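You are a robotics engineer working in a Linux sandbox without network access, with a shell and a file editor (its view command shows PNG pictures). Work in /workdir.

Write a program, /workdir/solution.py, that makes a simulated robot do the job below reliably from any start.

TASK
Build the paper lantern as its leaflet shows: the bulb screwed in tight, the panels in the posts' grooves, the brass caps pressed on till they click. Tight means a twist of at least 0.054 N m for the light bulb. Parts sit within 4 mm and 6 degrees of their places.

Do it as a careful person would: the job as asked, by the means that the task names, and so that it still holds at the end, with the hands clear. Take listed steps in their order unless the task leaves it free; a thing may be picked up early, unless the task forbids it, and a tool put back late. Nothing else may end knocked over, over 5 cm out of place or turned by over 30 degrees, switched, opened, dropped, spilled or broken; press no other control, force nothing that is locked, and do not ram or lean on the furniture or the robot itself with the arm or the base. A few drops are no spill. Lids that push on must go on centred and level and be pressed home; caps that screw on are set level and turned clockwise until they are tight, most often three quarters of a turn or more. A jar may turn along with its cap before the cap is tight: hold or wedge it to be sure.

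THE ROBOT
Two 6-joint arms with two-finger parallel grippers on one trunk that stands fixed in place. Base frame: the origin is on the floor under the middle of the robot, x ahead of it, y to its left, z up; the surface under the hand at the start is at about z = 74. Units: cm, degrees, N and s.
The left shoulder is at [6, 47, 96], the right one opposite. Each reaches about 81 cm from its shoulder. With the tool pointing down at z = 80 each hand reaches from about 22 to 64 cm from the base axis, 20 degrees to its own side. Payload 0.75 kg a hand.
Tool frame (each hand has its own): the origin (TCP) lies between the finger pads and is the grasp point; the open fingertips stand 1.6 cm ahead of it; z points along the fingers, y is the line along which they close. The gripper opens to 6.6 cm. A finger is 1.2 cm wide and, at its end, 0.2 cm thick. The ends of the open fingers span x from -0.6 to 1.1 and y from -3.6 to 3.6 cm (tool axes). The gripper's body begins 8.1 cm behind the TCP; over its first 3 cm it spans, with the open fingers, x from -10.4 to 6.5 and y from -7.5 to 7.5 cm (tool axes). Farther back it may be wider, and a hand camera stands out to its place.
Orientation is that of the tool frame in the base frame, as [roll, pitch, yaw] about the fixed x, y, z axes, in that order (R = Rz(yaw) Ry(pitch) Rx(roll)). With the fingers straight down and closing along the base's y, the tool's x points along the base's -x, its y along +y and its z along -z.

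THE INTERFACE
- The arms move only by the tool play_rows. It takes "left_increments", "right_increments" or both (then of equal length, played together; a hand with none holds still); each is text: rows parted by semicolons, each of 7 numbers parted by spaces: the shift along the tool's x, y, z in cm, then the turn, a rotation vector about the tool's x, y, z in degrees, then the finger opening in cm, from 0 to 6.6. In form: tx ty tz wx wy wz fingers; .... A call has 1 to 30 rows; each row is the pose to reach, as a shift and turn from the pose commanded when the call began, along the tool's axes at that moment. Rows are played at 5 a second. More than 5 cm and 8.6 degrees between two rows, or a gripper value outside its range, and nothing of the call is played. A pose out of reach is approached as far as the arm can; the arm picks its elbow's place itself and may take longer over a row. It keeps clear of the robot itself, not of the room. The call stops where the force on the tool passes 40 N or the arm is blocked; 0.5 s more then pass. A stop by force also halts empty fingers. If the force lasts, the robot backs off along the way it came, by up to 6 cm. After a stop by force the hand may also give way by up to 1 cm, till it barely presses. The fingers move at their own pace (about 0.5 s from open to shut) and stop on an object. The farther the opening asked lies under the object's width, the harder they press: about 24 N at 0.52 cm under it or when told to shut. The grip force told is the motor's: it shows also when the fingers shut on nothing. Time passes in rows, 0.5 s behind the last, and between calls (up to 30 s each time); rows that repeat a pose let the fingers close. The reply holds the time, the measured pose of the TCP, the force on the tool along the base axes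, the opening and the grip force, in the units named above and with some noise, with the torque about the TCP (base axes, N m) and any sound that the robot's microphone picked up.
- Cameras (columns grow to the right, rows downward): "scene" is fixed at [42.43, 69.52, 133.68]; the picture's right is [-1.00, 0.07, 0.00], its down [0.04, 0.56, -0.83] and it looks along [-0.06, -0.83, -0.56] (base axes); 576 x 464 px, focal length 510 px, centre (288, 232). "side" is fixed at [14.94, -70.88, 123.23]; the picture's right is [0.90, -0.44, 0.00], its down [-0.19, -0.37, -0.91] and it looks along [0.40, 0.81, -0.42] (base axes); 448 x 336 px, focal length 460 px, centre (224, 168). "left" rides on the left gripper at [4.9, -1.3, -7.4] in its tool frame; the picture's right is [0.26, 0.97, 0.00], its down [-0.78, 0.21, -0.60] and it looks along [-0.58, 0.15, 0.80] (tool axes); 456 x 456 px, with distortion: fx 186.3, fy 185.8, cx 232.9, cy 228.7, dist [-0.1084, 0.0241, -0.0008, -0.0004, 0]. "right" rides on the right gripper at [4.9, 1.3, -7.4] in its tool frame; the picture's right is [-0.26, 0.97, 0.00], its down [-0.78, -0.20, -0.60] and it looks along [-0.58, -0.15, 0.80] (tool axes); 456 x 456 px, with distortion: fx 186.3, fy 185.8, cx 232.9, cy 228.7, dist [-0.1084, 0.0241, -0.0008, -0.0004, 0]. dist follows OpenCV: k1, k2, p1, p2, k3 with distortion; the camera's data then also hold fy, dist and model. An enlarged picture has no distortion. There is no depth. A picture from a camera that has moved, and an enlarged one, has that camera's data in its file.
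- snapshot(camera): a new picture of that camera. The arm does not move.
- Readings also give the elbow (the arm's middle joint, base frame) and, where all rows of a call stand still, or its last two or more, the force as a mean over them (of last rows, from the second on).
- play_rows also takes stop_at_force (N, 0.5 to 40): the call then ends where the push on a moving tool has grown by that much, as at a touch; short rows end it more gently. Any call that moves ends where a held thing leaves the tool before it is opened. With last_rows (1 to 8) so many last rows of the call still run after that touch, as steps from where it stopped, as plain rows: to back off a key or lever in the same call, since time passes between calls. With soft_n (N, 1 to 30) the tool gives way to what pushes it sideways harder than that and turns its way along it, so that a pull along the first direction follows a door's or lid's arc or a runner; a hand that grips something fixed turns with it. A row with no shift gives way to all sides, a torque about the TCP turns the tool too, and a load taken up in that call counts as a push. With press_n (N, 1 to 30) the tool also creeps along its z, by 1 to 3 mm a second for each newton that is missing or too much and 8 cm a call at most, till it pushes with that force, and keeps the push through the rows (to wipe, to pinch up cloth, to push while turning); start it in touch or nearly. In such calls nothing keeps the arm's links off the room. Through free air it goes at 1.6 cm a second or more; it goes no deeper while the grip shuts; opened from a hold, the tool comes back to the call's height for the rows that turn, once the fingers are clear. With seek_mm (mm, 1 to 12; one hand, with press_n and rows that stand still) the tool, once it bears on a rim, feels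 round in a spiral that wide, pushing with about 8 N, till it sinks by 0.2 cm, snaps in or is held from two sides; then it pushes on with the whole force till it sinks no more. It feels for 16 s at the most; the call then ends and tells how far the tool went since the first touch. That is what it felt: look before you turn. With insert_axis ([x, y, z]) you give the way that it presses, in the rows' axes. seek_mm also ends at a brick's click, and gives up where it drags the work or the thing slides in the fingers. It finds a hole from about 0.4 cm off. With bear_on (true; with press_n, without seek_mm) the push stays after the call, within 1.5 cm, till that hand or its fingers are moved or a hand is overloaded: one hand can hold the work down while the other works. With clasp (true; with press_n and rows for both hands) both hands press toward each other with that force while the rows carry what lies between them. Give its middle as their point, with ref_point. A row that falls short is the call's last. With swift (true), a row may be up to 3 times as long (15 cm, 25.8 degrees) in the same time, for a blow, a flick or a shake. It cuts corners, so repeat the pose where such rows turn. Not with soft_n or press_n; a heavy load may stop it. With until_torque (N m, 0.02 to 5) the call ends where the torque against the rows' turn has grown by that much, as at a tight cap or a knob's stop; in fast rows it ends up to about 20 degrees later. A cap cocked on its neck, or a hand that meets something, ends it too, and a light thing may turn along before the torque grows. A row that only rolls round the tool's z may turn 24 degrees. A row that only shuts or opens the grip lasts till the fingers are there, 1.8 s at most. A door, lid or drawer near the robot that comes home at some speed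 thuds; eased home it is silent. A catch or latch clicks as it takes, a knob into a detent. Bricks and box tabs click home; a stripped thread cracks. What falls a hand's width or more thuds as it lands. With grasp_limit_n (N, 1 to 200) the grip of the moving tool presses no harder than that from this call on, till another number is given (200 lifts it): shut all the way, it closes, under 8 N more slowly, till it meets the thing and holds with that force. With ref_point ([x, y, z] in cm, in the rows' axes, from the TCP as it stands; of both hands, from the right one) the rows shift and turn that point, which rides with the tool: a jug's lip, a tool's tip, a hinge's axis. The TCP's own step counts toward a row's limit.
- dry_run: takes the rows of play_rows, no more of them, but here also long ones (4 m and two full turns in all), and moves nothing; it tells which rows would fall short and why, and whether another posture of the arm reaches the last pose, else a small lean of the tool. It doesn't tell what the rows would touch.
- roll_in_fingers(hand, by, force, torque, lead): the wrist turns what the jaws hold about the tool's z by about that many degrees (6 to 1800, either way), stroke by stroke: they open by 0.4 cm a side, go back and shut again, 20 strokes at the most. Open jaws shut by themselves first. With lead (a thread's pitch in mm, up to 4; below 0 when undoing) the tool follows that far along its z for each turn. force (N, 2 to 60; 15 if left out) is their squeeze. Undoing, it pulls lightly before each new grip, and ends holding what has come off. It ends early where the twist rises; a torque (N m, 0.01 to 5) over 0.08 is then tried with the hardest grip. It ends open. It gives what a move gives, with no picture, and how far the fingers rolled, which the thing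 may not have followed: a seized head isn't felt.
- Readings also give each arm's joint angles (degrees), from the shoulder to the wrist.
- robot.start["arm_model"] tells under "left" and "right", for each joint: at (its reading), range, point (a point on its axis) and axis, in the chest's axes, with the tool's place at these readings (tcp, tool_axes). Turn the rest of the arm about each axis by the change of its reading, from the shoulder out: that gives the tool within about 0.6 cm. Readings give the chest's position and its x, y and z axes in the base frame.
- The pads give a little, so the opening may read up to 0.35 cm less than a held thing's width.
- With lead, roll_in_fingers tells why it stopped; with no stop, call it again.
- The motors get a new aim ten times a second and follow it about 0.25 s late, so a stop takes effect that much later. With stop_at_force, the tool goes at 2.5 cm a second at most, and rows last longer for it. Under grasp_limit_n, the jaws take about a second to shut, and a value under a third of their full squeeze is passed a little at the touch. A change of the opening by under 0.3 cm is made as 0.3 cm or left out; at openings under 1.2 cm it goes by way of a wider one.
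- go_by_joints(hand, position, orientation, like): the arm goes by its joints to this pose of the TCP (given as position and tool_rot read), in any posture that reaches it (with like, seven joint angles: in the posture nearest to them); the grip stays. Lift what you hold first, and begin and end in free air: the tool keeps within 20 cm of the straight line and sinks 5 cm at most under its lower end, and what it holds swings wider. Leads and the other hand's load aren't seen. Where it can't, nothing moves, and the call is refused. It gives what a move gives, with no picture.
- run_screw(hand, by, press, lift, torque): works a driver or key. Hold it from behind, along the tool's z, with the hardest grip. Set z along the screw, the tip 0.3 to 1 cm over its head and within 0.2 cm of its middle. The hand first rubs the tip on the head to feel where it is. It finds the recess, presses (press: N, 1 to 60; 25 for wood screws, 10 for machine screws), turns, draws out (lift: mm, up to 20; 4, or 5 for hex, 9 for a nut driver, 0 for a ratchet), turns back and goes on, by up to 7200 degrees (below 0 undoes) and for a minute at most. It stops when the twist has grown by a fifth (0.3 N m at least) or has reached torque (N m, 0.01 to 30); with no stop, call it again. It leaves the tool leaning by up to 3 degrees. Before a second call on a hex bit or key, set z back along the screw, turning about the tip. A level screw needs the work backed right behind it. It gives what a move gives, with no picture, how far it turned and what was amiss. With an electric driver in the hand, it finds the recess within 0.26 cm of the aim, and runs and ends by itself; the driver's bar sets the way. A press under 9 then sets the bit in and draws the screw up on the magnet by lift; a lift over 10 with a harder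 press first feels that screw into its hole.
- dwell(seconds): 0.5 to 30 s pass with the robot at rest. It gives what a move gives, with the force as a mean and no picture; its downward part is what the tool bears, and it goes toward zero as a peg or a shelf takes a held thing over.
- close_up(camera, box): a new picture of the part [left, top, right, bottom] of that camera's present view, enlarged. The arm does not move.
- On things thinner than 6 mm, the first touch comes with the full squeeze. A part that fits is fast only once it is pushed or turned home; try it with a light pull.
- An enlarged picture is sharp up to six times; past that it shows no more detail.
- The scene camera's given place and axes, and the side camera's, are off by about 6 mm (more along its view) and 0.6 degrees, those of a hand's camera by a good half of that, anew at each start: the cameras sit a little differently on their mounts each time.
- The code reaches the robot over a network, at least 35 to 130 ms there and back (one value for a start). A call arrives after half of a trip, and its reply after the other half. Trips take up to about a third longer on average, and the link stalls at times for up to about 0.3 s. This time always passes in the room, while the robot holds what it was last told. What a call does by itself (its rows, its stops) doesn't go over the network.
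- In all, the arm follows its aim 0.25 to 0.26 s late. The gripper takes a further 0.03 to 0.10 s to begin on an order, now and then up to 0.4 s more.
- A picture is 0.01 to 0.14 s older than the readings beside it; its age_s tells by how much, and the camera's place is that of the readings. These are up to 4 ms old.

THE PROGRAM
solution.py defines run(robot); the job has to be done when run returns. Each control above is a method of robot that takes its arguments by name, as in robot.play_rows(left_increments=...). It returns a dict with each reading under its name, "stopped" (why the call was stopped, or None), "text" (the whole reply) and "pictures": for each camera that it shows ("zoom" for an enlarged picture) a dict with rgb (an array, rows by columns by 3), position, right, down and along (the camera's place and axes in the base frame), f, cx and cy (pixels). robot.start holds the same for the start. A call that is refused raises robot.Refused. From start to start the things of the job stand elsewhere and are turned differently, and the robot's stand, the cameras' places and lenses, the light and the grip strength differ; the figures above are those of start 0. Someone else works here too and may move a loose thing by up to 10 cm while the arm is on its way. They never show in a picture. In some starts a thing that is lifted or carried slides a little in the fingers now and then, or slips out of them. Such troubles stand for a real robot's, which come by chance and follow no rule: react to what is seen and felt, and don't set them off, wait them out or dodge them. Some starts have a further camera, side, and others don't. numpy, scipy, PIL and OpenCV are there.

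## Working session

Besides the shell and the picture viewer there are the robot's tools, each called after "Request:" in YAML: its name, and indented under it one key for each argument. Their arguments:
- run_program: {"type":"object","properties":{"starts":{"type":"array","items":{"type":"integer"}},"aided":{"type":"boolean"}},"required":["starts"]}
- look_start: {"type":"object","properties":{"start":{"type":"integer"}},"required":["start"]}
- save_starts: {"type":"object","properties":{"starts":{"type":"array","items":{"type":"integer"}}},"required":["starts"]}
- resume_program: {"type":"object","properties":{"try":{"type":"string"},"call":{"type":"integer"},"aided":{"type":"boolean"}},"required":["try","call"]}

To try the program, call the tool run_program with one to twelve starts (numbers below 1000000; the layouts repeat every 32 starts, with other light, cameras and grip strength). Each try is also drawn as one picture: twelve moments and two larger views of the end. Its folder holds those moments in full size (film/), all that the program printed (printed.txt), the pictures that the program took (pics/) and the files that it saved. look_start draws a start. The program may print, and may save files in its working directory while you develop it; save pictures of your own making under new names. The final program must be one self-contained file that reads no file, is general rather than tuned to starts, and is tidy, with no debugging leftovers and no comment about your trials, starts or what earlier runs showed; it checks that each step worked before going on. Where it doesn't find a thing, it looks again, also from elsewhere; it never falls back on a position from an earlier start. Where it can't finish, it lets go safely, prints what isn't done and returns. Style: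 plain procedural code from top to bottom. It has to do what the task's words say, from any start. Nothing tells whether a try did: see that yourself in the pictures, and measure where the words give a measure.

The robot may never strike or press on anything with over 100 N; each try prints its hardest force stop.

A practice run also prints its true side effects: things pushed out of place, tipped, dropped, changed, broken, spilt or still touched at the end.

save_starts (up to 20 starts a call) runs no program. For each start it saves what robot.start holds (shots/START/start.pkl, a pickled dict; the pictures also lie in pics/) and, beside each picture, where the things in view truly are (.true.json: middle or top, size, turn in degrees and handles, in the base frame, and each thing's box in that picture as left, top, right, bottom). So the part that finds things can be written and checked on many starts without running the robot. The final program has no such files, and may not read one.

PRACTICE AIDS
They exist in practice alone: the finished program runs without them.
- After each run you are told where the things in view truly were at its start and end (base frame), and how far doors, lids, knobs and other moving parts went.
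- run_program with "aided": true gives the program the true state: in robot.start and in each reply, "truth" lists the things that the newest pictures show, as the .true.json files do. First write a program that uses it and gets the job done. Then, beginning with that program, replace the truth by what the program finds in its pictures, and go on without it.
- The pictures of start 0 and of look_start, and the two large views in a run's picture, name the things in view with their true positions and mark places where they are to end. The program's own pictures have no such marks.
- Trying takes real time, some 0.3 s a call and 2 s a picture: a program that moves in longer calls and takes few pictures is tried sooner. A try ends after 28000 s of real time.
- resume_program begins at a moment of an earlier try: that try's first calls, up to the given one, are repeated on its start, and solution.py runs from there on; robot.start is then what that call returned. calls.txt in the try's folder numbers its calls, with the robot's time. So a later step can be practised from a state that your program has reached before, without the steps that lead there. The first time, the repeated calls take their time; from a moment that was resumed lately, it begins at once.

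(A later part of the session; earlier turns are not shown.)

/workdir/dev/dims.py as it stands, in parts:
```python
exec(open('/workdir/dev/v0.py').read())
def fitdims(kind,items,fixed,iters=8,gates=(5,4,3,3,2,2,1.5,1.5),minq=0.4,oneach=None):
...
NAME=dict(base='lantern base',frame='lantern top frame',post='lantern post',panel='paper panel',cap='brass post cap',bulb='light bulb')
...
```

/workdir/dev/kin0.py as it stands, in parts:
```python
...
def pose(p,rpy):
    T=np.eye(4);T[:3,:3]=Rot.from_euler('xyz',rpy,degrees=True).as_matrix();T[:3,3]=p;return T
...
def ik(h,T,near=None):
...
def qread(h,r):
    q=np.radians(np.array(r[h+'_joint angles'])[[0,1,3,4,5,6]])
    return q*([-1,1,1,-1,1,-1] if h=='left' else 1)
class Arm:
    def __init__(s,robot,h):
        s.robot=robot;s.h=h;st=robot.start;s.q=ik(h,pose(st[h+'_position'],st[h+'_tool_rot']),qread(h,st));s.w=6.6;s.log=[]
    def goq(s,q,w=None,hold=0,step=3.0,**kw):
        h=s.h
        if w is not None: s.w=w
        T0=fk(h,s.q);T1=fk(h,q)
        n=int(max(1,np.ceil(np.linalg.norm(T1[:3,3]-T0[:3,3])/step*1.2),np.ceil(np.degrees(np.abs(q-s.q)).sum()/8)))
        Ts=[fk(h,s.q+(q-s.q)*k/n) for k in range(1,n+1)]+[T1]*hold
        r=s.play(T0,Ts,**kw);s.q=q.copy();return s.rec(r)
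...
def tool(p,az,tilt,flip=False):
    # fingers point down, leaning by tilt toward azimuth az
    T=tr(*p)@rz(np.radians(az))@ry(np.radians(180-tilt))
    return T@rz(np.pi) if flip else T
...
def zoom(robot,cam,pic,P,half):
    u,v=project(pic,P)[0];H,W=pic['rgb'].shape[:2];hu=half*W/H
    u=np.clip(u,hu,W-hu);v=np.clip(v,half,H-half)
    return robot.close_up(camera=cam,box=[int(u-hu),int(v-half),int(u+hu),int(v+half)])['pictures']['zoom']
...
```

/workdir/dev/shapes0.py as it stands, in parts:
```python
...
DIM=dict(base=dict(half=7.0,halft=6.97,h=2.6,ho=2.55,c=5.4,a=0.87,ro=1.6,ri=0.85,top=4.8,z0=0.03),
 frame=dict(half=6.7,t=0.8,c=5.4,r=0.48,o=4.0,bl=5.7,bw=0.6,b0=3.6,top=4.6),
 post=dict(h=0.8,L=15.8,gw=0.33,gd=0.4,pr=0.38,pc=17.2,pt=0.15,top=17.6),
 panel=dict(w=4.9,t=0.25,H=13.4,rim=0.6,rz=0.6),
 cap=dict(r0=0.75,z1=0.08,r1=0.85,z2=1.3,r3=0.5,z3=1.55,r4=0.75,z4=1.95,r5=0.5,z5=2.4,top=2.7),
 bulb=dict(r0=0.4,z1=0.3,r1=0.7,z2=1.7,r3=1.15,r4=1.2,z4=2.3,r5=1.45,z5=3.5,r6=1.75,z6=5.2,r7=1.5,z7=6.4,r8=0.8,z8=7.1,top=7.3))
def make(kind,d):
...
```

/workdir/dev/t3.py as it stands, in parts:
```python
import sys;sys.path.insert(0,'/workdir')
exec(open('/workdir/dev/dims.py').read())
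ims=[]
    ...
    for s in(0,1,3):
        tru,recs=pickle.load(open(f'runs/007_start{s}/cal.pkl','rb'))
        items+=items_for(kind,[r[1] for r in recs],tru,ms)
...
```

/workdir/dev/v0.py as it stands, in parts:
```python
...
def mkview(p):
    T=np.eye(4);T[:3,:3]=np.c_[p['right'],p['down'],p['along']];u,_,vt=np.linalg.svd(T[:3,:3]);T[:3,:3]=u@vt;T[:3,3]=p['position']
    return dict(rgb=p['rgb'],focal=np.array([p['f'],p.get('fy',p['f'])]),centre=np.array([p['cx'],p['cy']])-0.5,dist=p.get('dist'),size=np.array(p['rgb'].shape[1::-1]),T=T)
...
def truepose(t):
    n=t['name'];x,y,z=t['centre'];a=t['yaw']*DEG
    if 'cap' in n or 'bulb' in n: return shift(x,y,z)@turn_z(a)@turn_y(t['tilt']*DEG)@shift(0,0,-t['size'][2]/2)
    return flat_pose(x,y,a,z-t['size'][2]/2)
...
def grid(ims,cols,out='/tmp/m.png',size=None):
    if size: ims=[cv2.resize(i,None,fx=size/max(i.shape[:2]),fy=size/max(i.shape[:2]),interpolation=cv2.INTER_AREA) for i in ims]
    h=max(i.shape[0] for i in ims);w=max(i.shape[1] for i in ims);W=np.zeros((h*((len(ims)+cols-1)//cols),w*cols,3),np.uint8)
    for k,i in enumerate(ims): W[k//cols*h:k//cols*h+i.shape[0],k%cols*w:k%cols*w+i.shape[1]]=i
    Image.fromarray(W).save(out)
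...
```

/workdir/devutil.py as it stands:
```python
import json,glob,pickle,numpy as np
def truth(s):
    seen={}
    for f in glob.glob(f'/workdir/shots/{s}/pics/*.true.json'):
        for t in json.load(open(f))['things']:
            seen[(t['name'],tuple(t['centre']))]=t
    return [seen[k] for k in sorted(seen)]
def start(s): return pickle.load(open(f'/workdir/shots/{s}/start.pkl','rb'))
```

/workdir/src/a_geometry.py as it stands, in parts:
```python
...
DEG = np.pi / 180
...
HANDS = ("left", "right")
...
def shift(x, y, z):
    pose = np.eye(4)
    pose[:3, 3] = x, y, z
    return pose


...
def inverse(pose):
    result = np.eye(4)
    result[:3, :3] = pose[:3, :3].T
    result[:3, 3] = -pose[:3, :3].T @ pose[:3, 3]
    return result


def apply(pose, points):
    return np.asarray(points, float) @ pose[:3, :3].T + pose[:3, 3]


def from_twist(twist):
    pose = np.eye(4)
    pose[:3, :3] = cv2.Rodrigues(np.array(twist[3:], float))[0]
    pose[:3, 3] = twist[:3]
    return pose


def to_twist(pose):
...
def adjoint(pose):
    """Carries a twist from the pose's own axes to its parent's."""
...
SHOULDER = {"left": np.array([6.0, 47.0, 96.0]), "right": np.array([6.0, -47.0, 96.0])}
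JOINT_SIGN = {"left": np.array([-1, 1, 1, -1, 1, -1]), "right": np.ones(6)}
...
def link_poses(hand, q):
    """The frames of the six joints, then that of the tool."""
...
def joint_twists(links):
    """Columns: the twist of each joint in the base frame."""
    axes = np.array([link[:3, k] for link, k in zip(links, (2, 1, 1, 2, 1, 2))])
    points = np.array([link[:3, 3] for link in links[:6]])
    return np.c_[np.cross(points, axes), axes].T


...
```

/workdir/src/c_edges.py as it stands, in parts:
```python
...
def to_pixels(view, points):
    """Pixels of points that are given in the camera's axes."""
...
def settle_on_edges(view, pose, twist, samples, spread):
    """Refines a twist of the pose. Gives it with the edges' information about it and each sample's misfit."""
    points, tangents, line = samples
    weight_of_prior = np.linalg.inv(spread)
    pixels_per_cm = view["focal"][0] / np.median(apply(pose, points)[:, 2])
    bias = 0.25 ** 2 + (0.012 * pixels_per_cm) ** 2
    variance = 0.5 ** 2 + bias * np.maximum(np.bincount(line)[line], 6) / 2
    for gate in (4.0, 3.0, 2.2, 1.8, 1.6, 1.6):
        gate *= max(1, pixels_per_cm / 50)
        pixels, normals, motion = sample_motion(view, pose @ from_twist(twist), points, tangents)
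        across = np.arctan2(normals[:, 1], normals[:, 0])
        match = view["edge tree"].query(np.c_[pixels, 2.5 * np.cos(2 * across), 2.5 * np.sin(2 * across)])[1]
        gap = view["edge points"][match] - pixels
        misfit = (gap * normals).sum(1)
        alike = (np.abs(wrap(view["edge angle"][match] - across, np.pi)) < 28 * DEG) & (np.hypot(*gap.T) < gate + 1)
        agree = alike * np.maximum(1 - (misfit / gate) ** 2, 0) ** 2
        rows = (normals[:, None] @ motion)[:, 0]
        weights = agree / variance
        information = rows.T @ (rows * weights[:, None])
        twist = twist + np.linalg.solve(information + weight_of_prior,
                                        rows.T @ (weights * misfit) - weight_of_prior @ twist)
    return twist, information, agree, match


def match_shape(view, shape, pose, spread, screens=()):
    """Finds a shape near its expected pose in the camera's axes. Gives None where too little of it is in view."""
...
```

View /tmp/m.png

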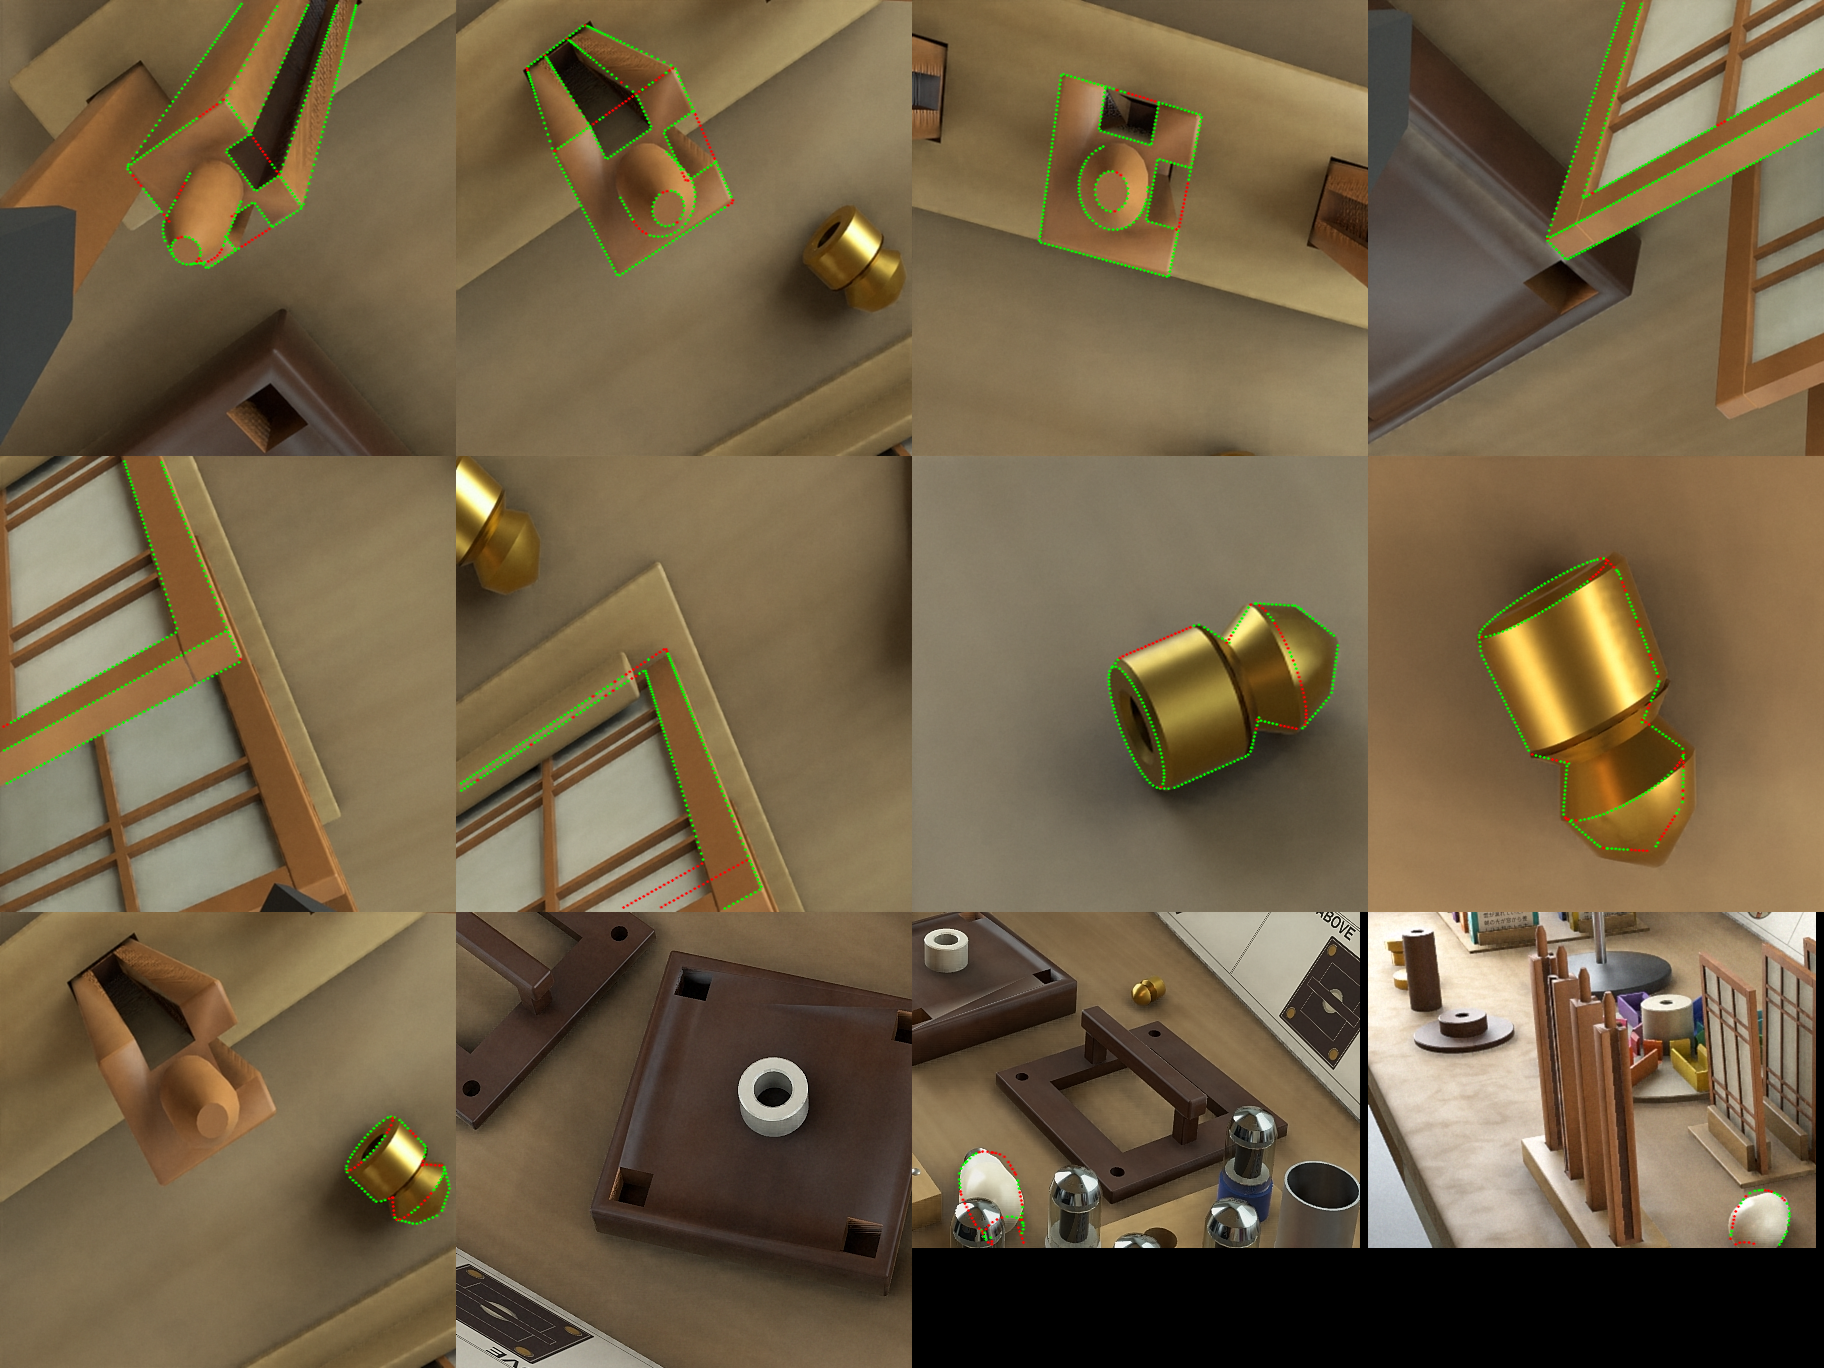

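```bash
cd /workdir; cat >> dev/shapes0.py <<'EOF'
DIM['post'].update(L=15.48,gw=0.303,gd=0.4,pr=0.355,pc=17.1,pt=0.164)
DIM['panel'].update(rim=0.6,rz=0.65)
EOF
cat > dev/t4.py <<'EOF'
import sys;sys.path.insert(0,'/workdir')
exec(open('/workdir/dev/dims.py').read())
from scipy.spatial.transform import Rotation as Rot
SH={k:make(k,DIM[k]) for k in DIM}
for s in (0,1,3):
    tru,recs=pickle.load(open(f'runs/007_start{s}/cal.pkl','rb'))
    objs=[(k,truepose(t)) for t in tru for k in('base','frame','post','panel') if NAME[k]==t['name']]
    out=[]
    for cam,p,rd,qc in recs:
        v=mkview(p);fixed=cam in('scene','side')
        if not fixed and p['rgb'].shape[0]==456 and 'dist' in p: continue
        C=np.diag([(0.7 if fixed else 1.0)**2]*3+[((0.6 if fixed else 2.5)*DEG)**2]*3);Tc=v['T'];ms=[]
        order=sorted(range(len(objs)),key=lambda i:['base','frame','panel','post'].index(objs[i][0]))
        for i in order:
            k,T=objs[i];pose=inverse(Tc)@T;A=adjoint(inverse(pose))
            if k!='base' and not ms: continue
            own=np.diag([0.05**2]*3+[0.008**2]*3)
            if k=='panel': own[3,3]=0.035**2;own[1,1]=0.25**2
            sp=A@C@A.T+own
            scr=[(inverse(T)@T2,SH[k2]['boxes']) for j,(k2,T2) in enumerate(objs) if j!=i]
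            f=match_shape(v,SH[k],pose,sp,scr)
            if f is None or f['quality']<0.45 or f['count']<50: continue
            ms.append((i,pose@from_twist(f['twist']),f['information'],f['quality']))
            K=-C@A.T@np.linalg.inv(sp);post=np.linalg.inv(np.linalg.inv(sp)+f['information'])
            Tc=Tc@from_twist(K@f['twist']);C=C-K@(sp-post)@K.T
        if not ms: continue
        if fixed: out.append((cam,v['T'],None,None,None,ms));continue
        r=rd[cam];Tr=np.eye(4);Tr[:3,:3]=Rot.from_euler('xyz',r[cam+'_tool_rot'],degrees=True).as_matrix();Tr[:3,3]=r[cam+'_position']
        q=np.array(r[cam+'_joint angles'])[[0,1,3,4,5,6]]*DEG*JOINT_SIGN[cam]
        out.append((cam,v['T'],Tr,q,qc[cam],ms))
    print(s,len(out),np.mean([len(o[-1]) for o in out]))
    pickle.dump((objs,out),open(f'/tmp/meas{s}.pkl','wb'))
EOF
time python3 dev/t4.py
cat > dev/t5.py <<'EOF'
exec(open('/workdir/dev/v0.py').read())
np.set_printoptions(precision=2)
MASS=[(1,0.79,(2.1,0,22.6)),(2,0.32,(0,0,10.6)),(2,0.415,(0,0,25.1)),(4,0.115,(-1,0,4.7)),(5,0.25,(0,0,9.5)),(5,0.42,(-2.3,0,10.5)),(5,0.17,(0,0,15))]
def gtorque(links):
    J=joint_twists(links);t=np.zeros(6)
    for l,m,c in MASS:
        p=apply(links[l],c);F=np.array([0,0,-9.81*m]);t[:l+1]+=(np.r_[F,np.cross(p,F)]@J)[:l+1]/100
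    return t
def solve(s,feat,prior,slack,extra=0.0,verbose=True):
    objs,out=pickle.load(open(f'/tmp/meas{s}.pkl','rb'))
    idx={};sig=[]
    def add(n,sg): idx[n]=slice(len(sig),len(sig)+len(sg));sig.extend(sg)
    for c in('scene','side'): add(c,[.7]*3+[.6*DEG]*3)
    for h in HANDS: add(h+'m',[.35]*3+[.4*DEG]*3);add(h,prior);add(h+'b',[extra*0.3+1e-5]*3+[extra*.5*DEG+1e-6]*3)
    for i,(k,T) in enumerate(objs): add(i,{'panel':[.03,.25,.01,.035,.003,.005],'post':[.03,.03,.01,.003,.003,.01]}.get(k,[.03,.03,.005,.001,.001,.005]))
    for n,o in enumerate(out): add(('s',n),slack if o[2] is not None else [1e-6]*6)
    sig=np.array(sig);x=np.zeros(len(sig))
    for it in range(7):
        H=np.diag(1/sig**2);g=-x/sig**2;chi=[];E={h:[] for h in HANDS};prev={}
        for n,(cam,Tp,Tr,q,qc,ms) in enumerate(out):
            Jc=np.zeros((6,len(x)))
            if Tr is None: Tc=Tp@from_twist(x[idx[cam]]);Jc[:,idx[cam]]=adjoint(Tc)
            else:
                L=link_poses(cam,q);tau=gtorque(L);d=np.sign(q-prev.get(cam,q));prev[cam]=q
                F=feat(q,tau,d,qc-q);e=F@x[idx[cam]]+x[idx['s',n]];L2=link_poses(cam,q+e);B=shift(*SHOULDER[cam]);Bx=B@from_twist(x[idx[cam+'b']])@inverse(B)
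                Th=Bx@L2[6]@inverse(L[6])@Tr;Tc=Th@inverse(Tr)@Tp@from_twist(x[idx[cam+'m']]);Jq=joint_twists(L2)
                Jc[:,idx[cam]]=Jq@F;Jc[:,idx['s',n]]=Jq;Jc[:,idx[cam+'m']]=adjoint(Tc);Jc[:,idx[cam+'b']]=adjoint(B)
                E[cam].append(np.r_[e,x[idx['s',n]],tau,q,d,qc-q])
            for i,Tm,Hm,ql in ms:
                To=objs[i][1]@from_twist(x[idx[i]]);G=-adjoint(inverse(To))@Jc;G[:,idx[i]]+=np.eye(6)
                r=to_twist(inverse(To)@Tc@Tm);W=np.linalg.inv(np.linalg.inv(Hm+1e-6*np.eye(6))+np.diag([.01**2]*3+[.0005**2]*3));c=r@W@r
                w=1/(1+c/20) if it>2 else 1;chi.append(c);nz=np.flatnonzero(np.abs(G).sum(0));Gz=G[:,nz];H[np.ix_(nz,nz)]+=w*Gz.T@W@Gz;g[nz]+=w*Gz.T@W@r
        x=x+np.linalg.solve(H,g)
    chi=np.array(chi);cost=np.sum(20*np.log(1+chi/20))+np.sum((x/sig)**2)+np.linalg.slogdet(H*np.outer(sig,sig))[1]
    if verbose:
        print('start',s,'cost %.0f'%cost,'chi med %.1f'%np.median(chi),'bad',(chi>30).sum(),len(chi),'scene',x[idx['scene']][:3],x[idx['scene']][3:]/DEG)
        for h in HANDS: print(' ',h,'mount',x[idx[h+'m']][:3],x[idx[h+'m']][3:]/DEG,'base',x[idx[h+'b']][:3],x[idx[h+'b']][3:]/DEG,'\n   par',x[idx[h]]/DEG,'\n   slack rms',np.array(E[h])[:,6:12].std(0)/DEG)
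    return cost,{h:np.array(E[h]) for h in HANDS}
if __name__=='__main__':
    feat=lambda q,tau,d,dq:np.c_[np.eye(6),np.diag(tau)[:,1:]]
    R={}
    for s in(0,1,3): R[s]=solve(s,feat,[2*DEG]*6+[.5*DEG,.5*DEG,2*DEG,2*DEG,5*DEG],[.4*DEG]*6)[1]
    pickle.dump(R,open('/tmp/R.pkl','wb'))
EOF
time python3 dev/t5.py
```

```text
0 77 6.142857142857143
1 76 6.144736842105263
3 75 5.64
start 0 cost 6276 chi med 3.2 bad 47 473 scene [0.59 0.01 0.16] [0.07 0.   0.16]
  left mount [0.23 0.12 0.41] [ 0.18 -0.12 -0.07] base [-0. -0.  0.] [ 0. -0. -0.] 
   par [-0.7  -0.5   0.35  1.61 -0.43  0.66  0.06 -0.05 -0.09  0.21  1.1 ] 
   slack rms [0.1  0.13 0.22 0.15 0.15 0.11]
  right mount [ 0.02 -0.18 -0.24] [-0.05  0.09  0.07] base [ 0. -0.  0.] [ 0.  0. -0.] 
   par [-0.52 -0.52 -0.07  1.09  0.95  0.27  0.04 -0.03  0.26 -0.04  0.18] 
   slack rms [0.1  0.11 0.2  0.12 0.17 0.19]
start 1 cost 6474 chi med 2.8 bad 56 467 scene [ 0.25 -0.11 -0.53] [-0.3   0.59 -0.44]
  left mount [0.16 0.18 1.07] [ 0.11 -0.15 -0.1 ] base [ 0. -0.  0.] [-0.  0.  0.] 
   par [ 0.43 -1.04 -0.4  -0.61  1.25  0.45  0.12  0.04 -0.05  0.17  0.07] 
   slack rms [0.09 0.11 0.3  0.15 0.17 0.15]
  right mount [-0.62 -0.13  0.31] [ 0.12 -0.1   0.03] base [ 0. -0.  0.] [0. 0. 0.] 
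   par [ 0.02  0.28  0.12 -0.47  0.8   0.38 -0.01 -0.08 -0.33  0.13  0.26] 
   slack rms [0.12 0.16 0.28 0.13 0.19 0.18]
start 3 cost 6266 chi med 4.4 bad 49 423 scene [-0.78  0.61 -0.06] [-0.75 -0.47 -0.19]
  left mount [-0.01 -0.26  0.03] [-0.4  -0.15  0.01] base [-0.  0. -0.] [-0.  0.  0.] 
   par [ 2.22 -1.3   2.55 -6.46 -0.83  1.68 -0.07 -0.22 -0.72  0.42 -1.11] 
   slack rms [0.37 0.18 0.5  0.15 0.41 0.51]
  right mount [-0.16 -0.32 -0.82] [ 0.04 -0.15 -0.07] base [-0. -0.  0.] [-0. -0. -0.] 
   par [-0.84 -1.19  1.04  2.52 -0.59  0.44  0.07 -0.12 -0.04  0.47 -0.46] 
   slack rms [0.19 0.13 0.28 0.14 0.25 0.2 ]
real	1m6.293s
user	2m6.876s
sys	0m1.679s

real	0m4.109s
user	0m4.464s
sys	0m0.086s
```

```bash
cd /workdir; cat > dev/t6.py <<'EOF'
src=open('/workdir/dev/t5.py').read().split("if __name__")[0];exec(src)
I=np.eye(6);o=[2*DEG]*6
M={'off':(lambda q,t,d,dq:I,o,0),
'off+base':(lambda q,t,d,dq:I,o,1),
'grav':(lambda q,t,d,dq:np.c_[I,np.diag(t)],o+[.2*DEG]*3+[.5*DEG]*3,0),
'gain':(lambda q,t,d,dq:np.c_[I,np.diag(q)],o+[.02]*6,0),
'harm':(lambda q,t,d,dq:np.c_[I,np.diag(np.sin(q)),np.diag(np.cos(q))],o+[1*DEG]*12,0),
'harm2':(lambda q,t,d,dq:np.c_[I,np.diag(np.sin(2*q)),np.diag(np.cos(2*q))],o+[.5*DEG]*12,0),
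'dir':(lambda q,t,d,dq:np.c_[I,np.diag(d)],o+[.3*DEG]*6,0),
'sgn':(lambda q,t,d,dq:np.c_[I,np.diag(np.tanh(t/.03))],o+[.3*DEG]*6,0),
'dq':(lambda q,t,d,dq:np.c_[I,np.diag(dq)],o+[.3]*6,0),
}
for n,(f,p,ex) in M.items():
    print(n,[round(solve(s,f,p,[.2*DEG]*6,ex,False)[0]) for s in(0,1,3)])
EOF
OMP_NUM_THREADS=1 python3 dev/t6.py
```

```text
off [5857, 6082, 6164]
off+base [5846, 5977, 5571]
grav [5868, 6087, 6164]
gain [5887, 6094, 5991]
harm [5899, 6104, 5965]
harm2 [5903, 6102, 5987]
dir [5904, 6120, 6134]
sgn [5873, 6090, 6171]
dq [5877, 6100, 6175]
```

```bash
cd /workdir; python3 - <<'EOF'
s=open('dev/t5.py').read()
s=s.replace("add(h+'b',[extra*0.3+1e-5]*3+[extra*.5*DEG+1e-6]*3)","add(h+'b',[extra[0]+1e-5]*3+[extra[1]*DEG+1e-6]*3);add(h+'l',([extra[2]+1e-5]*3+[extra[3]*DEG+1e-6]*3)*5)")
s=s.replace("Th=Bx@L2[6]@inverse(L[6])@Tr;","xl=x[idx[cam+'l']].reshape(5,6)\n                for k in range(5): Bx=Bx@L2[k]@from_twist(xl[k])@inverse(L2[k])\n                Jc[:,idx[cam+'l']]=np.concatenate([adjoint(L2[k]) for k in range(5)],1)\n                Th=Bx@L2[6]@inverse(L[6])@Tr;")
s=s.replace("slack rms',","links',x[idx[h+'l']].reshape(5,6).ravel()*np.tile([1,1,1,57.3,57.3,57.3],5) if extra[2]+extra[3] else '','\\n   slack rms',")
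open('dev/t5.py','w').write(s)
EOF
cat > dev/t6.py <<'EOF'
src=open('/workdir/dev/t5.py').read().split("if __name__")[0];exec(src)
I=np.eye(6);o=[2*DEG]*6;b=(.7,1.5,0,0)
M={'base':(lambda q,t,d,dq:I,o,b),
'baseT':(lambda q,t,d,dq:I,o,(.7,0,0,0)),
'baseR':(lambda q,t,d,dq:I,o,(0,1.5,0,0)),
'lenk':(lambda q,t,d,dq:I,o,(.7,1.5,.1,0)),
'axes':(lambda q,t,d,dq:I,o,(.7,1.5,0,.3)),
'grav':(lambda q,t,d,dq:np.c_[I,np.diag(t)],o+[.2*DEG]*3+[.5*DEG]*3,b),
'gain':(lambda q,t,d,dq:np.c_[I,np.diag(q)],o+[.01]*6,b),
'harm':(lambda q,t,d,dq:np.c_[I,np.diag(np.sin(q)),np.diag(np.cos(q))],o+[.5*DEG]*12,b),
'dir':(lambda q,t,d,dq:np.c_[I,np.diag(d)],o+[.1*DEG]*6,b),
'sgn':(lambda q,t,d,dq:np.c_[I,np.diag(np.tanh(t/.03))],o+[.2*DEG]*6,b),
}
for n,(f,p,ex) in M.items():
    print(n,[round(solve(s,f,p,[.15*DEG]*6,ex,False)[0]) for s in(0,1,3)])
for s in (0,1,3): solve(s,*M['base'][:2],[.15*DEG]*6,b)
EOF
OMP_NUM_THREADS=1 python3 dev/t6.py
```

```text
base [5717, 5845, 5450]
baseT [5703, 5861, 5540]
baseR [5720, 5939, 6011]
lenk [5706, 5824, 5444]
axes [5737, 5856, 5445]
grav [5723, 5844, 5454]
gain [5731, 5855, 5465]
harm [5739, 5862, 5468]
dir [5742, 5866, 5473]
sgn [5723, 5848, 5458]
start 0 cost 5717 chi med 3.4 bad 51 473 scene [ 0.68 -0.01  0.18] [ 0.06 -0.07  0.1 ]
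  left mount [0.24 0.08 0.38] [ 0.27 -0.13 -0.07] base [-0.11 -0.23  0.01] [-0.2  -0.29 -0.13] 
   par [-0.24  0.1   0.41  1.48 -0.53  0.9 ] 
   links  
   slack rms [0.05 0.08 0.08 0.08 0.06 0.06]
  right mount [ 0.08 -0.22 -0.25] [-0.07  0.1   0.09] base [ 0.18 -0.24  0.17] [-0.05  0.06 -0.09] 
   par [-0.15 -0.1  -0.14  1.04  0.75  0.46] 
   links  
   slack rms [0.04 0.06 0.07 0.05 0.06 0.06]
start 1 cost 5845 chi med 2.7 bad 57 467 scene [ 0.29 -0.15 -0.53] [-0.32  0.59 -0.36]
  left mount [0.15 0.13 1.03] [ 0.17 -0.1  -0.09] base [ 0.38 -0.    0.01] [-0.54 -0.26  0.06] 
   par [ 0.11  0.27  0.35 -0.48  1.14  0.24] 
   links  
   slack rms [0.06 0.05 0.07 0.07 0.06 0.08]
  right mount [-0.54 -0.21  0.36] [ 0.15 -0.13  0.03] base [ 0.36 -0.25  0.17] [-0.06 -0.5   0.09] 
   par [ 0.16  0.35  0.21 -0.17  0.68  0.61] 
   links  
   slack rms [0.06 0.09 0.06 0.06 0.08 0.07]
start 3 cost 5450 chi med 4.4 bad 56 423 scene [-0.63  0.42 -0.03] [-0.87 -0.52 -0.1 ]
  left mount [ 0.06  0.05 -0.17] [-0.37  0.02  0.04] base [-0.67  0.51 -0.11] [-0.87  0.04  0.68] 
   par [ 1.21  0.41 -0.44 -5.72 -0.72  1.48] 
   links  
   slack rms [0.05 0.05 0.08 0.08 0.09 0.11]
  right mount [-0.1  -0.32 -0.83] [ 0.04 -0.16 -0.  ] base [-0.21 -0.39  0.21] [-0.08 -0.84 -0.28] 
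   par [-0.5   0.58  0.01  3.02 -0.8   0.4 ] 
   links  
   slack rms [0.07 0.07 0.07 0.06 0.08 0.07]
```

```bash
cd /workdir
cat dev/kin0.py > solution.py; cat >> solution.py <<'EOF'
def run(robot):
    L=Arm(robot,'left');R=Arm(robot,'right');out=[];log=[]
    R.goq(ik('right',tool([15,-20,110],70,10),R.q))
    R.goq(ik('right',tool([-5,-22,112],110,10),R.q))
    p=robot.start['pictures']['scene'];P=np.array([33,8,103.]);d=P-p['position'];d/=np.linalg.norm(d)
    z=np.array([0,0,-1.])+d*d[2];z/=np.linalg.norm(z);s=np.cross(z,d)
    for x,w in ((s,6.6),(d,6.6),(d,0),(-d,1.6)):
        T=np.eye(4);T[:3,:3]=np.c_[x,np.cross(z,x),z];T[:3,3]=P
        q=ik('left',T,L.q);print(np.degrees(q));L.goq(q,w=w,hold=3)
        out.append((L.T,zoom(robot,'scene',p,P-z*8,105),zoom(robot,'scene',p,P-z*2.5,42),L.r['left_width']))
    rng=np.random.default_rng(0);q0=ik('left',tool([38,15,104],-30,25),L.q);L.goq(q0)
    for k in range(60):
        r=L.goq(q0+np.radians(rng.uniform(-1,1,6))*[3,3,3,3,3,3],hold=0)
        log.append((L.q.copy(),L.qm,r['left_force'],r['left_ft_torque']))
    pickle.dump((out,log),open('g.pkl','wb'))
EOF
```

```text
(no output)
```

Request:
run_program:
  starts: [5]

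```text
start 5: the program ran to its end; ended at 95 s after 76 calls; force stops 0; side effects: none; picture: runs/008_start5/film.png
truly, at the start (base frame, cm): lantern base middle [47.5, 8.6, 76.4], turned 99.0 degrees; lantern post middle [35.5, 28.3, 82.8], turned -90.0 degrees; lantern post middle [35.5, 23.1, 82.8], turned 90.0 degrees; lantern post middle [35.5, 17.9, 82.8], turned 0.0 degrees; lantern post middle [35.5, 12.7, 82.8], turned -90.0 degrees; paper panel middle [47.3, 25.0, 81.1], turned -90.0 degrees; paper panel middle [51.7, 25.0, 81.1], turned -90.0 degrees; paper panel middle [55.3, 25.0, 81.1], turned -90.0 degrees; paper panel middle [59.7, 25.0, 81.1], turned -90.0 degrees; lantern top frame middle [50.4, -13.2, 76.3], turned -177.0 degrees; light bulb middle [61.4, -4.5, 75.5], turned -105.0 degrees; brass post cap middle [67.2, 8.1, 74.8], turned 142.0 degrees; brass post cap middle [33.9, -4.3, 74.8], turned 4.0 degrees; brass post cap middle [29.9, 25.1, 74.8], turned 36.0 degrees; brass post cap middle [43.3, 20.2, 74.8], turned 136.0 degrees; yellow valve middle [36.6, -24.3, 78.2], turned -90.0 degrees
truly, at the end (base frame, cm): lantern base middle [47.5, 8.6, 76.4], turned 99.0 degrees; lantern post middle [35.5, 28.3, 82.8], turned -90.0 degrees; lantern post middle [35.5, 23.1, 82.8], turned 90.0 degrees; lantern post middle [35.5, 17.9, 82.8], turned 0.0 degrees; lantern post middle [35.5, 12.7, 82.8], turned -90.0 degrees; paper panel middle [47.3, 25.0, 81.1], turned -90.0 degrees; paper panel middle [51.7, 25.0, 81.1], turned -90.0 degrees; paper panel middle [55.3, 25.0, 81.1], turned -90.0 degrees; paper panel middle [59.7, 25.0, 81.1], turned -90.0 degrees; lantern top frame middle [50.4, -13.2, 76.3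], turned -177.0 degrees; light bulb middle [61.4, -4.5, 75.5], turned -105.0 degrees; brass post cap middle [67.2, 8.1, 74.8], turned 142.0 degrees; brass post cap middle [33.9, -4.3, 74.8], turned 4.0 degrees; brass post cap middle [29.9, 25.1, 74.8], turned 36.0 degrees; brass post cap middle [43.3, 20.2, 74.8], turned 136.0 degrees; carousel platter middle [49.5, 46.5, 76.3], turned -90.0 degrees
[-46.78  12.81  82.56 -21.77  71.73 151.45]
[-46.78  12.81  82.56 -21.77  71.73  61.45]
[-46.78  12.81  82.56 -21.77  71.73  61.45]
[ -46.78   12.81   82.56  -21.77   71.73 -118.55]
```

```bash
cd /workdir; cat > dev/t7.py <<'EOF'
exec(open('/workdir/dev/v0.py').read())
out,log=pickle.load(open(glob.glob('runs/008*/g.pkl')[0],'rb'))
ims=[]
def ortho(T,p,ax,ext,zr,s):
    v=mkview(p);a,z=np.meshgrid(np.arange(-ext,ext,1/s),np.arange(zr[0],zr[1],1/s));P=np.zeros(a.shape+(3,));P[...,ax]=a;P[...,2]=z
    px=to_pixels(v,apply(inverse(v['T'])@T,P)).astype(np.float32);im=cv2.remap(v['rgb'],px[...,0],px[...,1],cv2.INTER_LINEAR);im=(255*(im/255.)**0.6).astype(np.uint8)
    st=2 if s<30 else 1
    for k in range(-30,30,st):
        for j in range(-30,30,st): cv2.circle(im,(int((k+ext)*s),int((j-zr[0])*s)),2 if k==0 or j==0 else 1,(255,0,0) if k==0 or j==0 else (0,255,255),-1)
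    return im
for k,ax in((0,0),(1,1),(3,1)): ims.append(ortho(out[k][0],out[k][1],ax,13,(-23,3),19))
for k,ax in((0,0),(1,1),(2,1)): ims.append(ortho(out[k][0],out[k][2],ax,6,(-9,3),41));print(out[k][3])
grid(ims,3)
lag=np.array([l[0]-l[1] for l in log]);tau=[]
for qc,qm,F,M in log:
    L=link_poses('left',qm);tau.append(np.r_[F,np.array(M)*100+np.cross(L[6][:3,3],F)]@joint_twists(L)/100)
tau=np.array(tau)
for j in range(6):
    c=np.polyfit(lag[:,j],tau[:,j],1);print(j,'kp',c.round(2),'lag0 deg',round(-c[1]/c[0]/DEG,2),'corr',np.corrcoef(lag[:,j],tau[:,j])[0,1].round(2),'lag pct',np.percentile(lag[:,j]/DEG,[5,25,50,75,95]).round(2),'tau',np.percentile(tau[:,j],[5,25,75,95]).round(2))
EOF
python3 dev/t7.py
```

```text
6.61
6.61
0.0
0 kp [-18.56   0.03] lag0 deg 0.08 corr -0.17 lag pct [-0.12 -0.04  0.07  0.21  0.31] tau [-0.47 -0.22  0.22  0.48]
1 kp [-50.45   0.01] lag0 deg 0.01 corr -0.58 lag pct [-1.11 -0.94  0.1   0.43  0.54] tau [-1.26 -0.71  1.01  1.77]
2 kp [-187.53   -0.27] lag0 deg -0.08 corr -0.91 lag pct [-0.77 -0.53 -0.02  0.37  0.52] tau [-2.44 -1.37  1.33  2.36]
3 kp [-11.99  -0.01] lag0 deg -0.06 corr -0.44 lag pct [-0.44 -0.27 -0.11  0.1   0.33] tau [-0.2  -0.1   0.1   0.22]
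4 kp [-33.47  -0.18] lag0 deg -0.31 corr -0.16 lag pct [-0.54 -0.38 -0.13  0.05  0.27] tau [-1.59 -0.54  0.36  1.4 ]
5 kp [1.14 0.  ] lag0 deg -0.17 corr 0.14 lag pct [-0.26 -0.04  0.12  0.33  0.47] tau [-0.06 -0.02  0.03  0.06]
```

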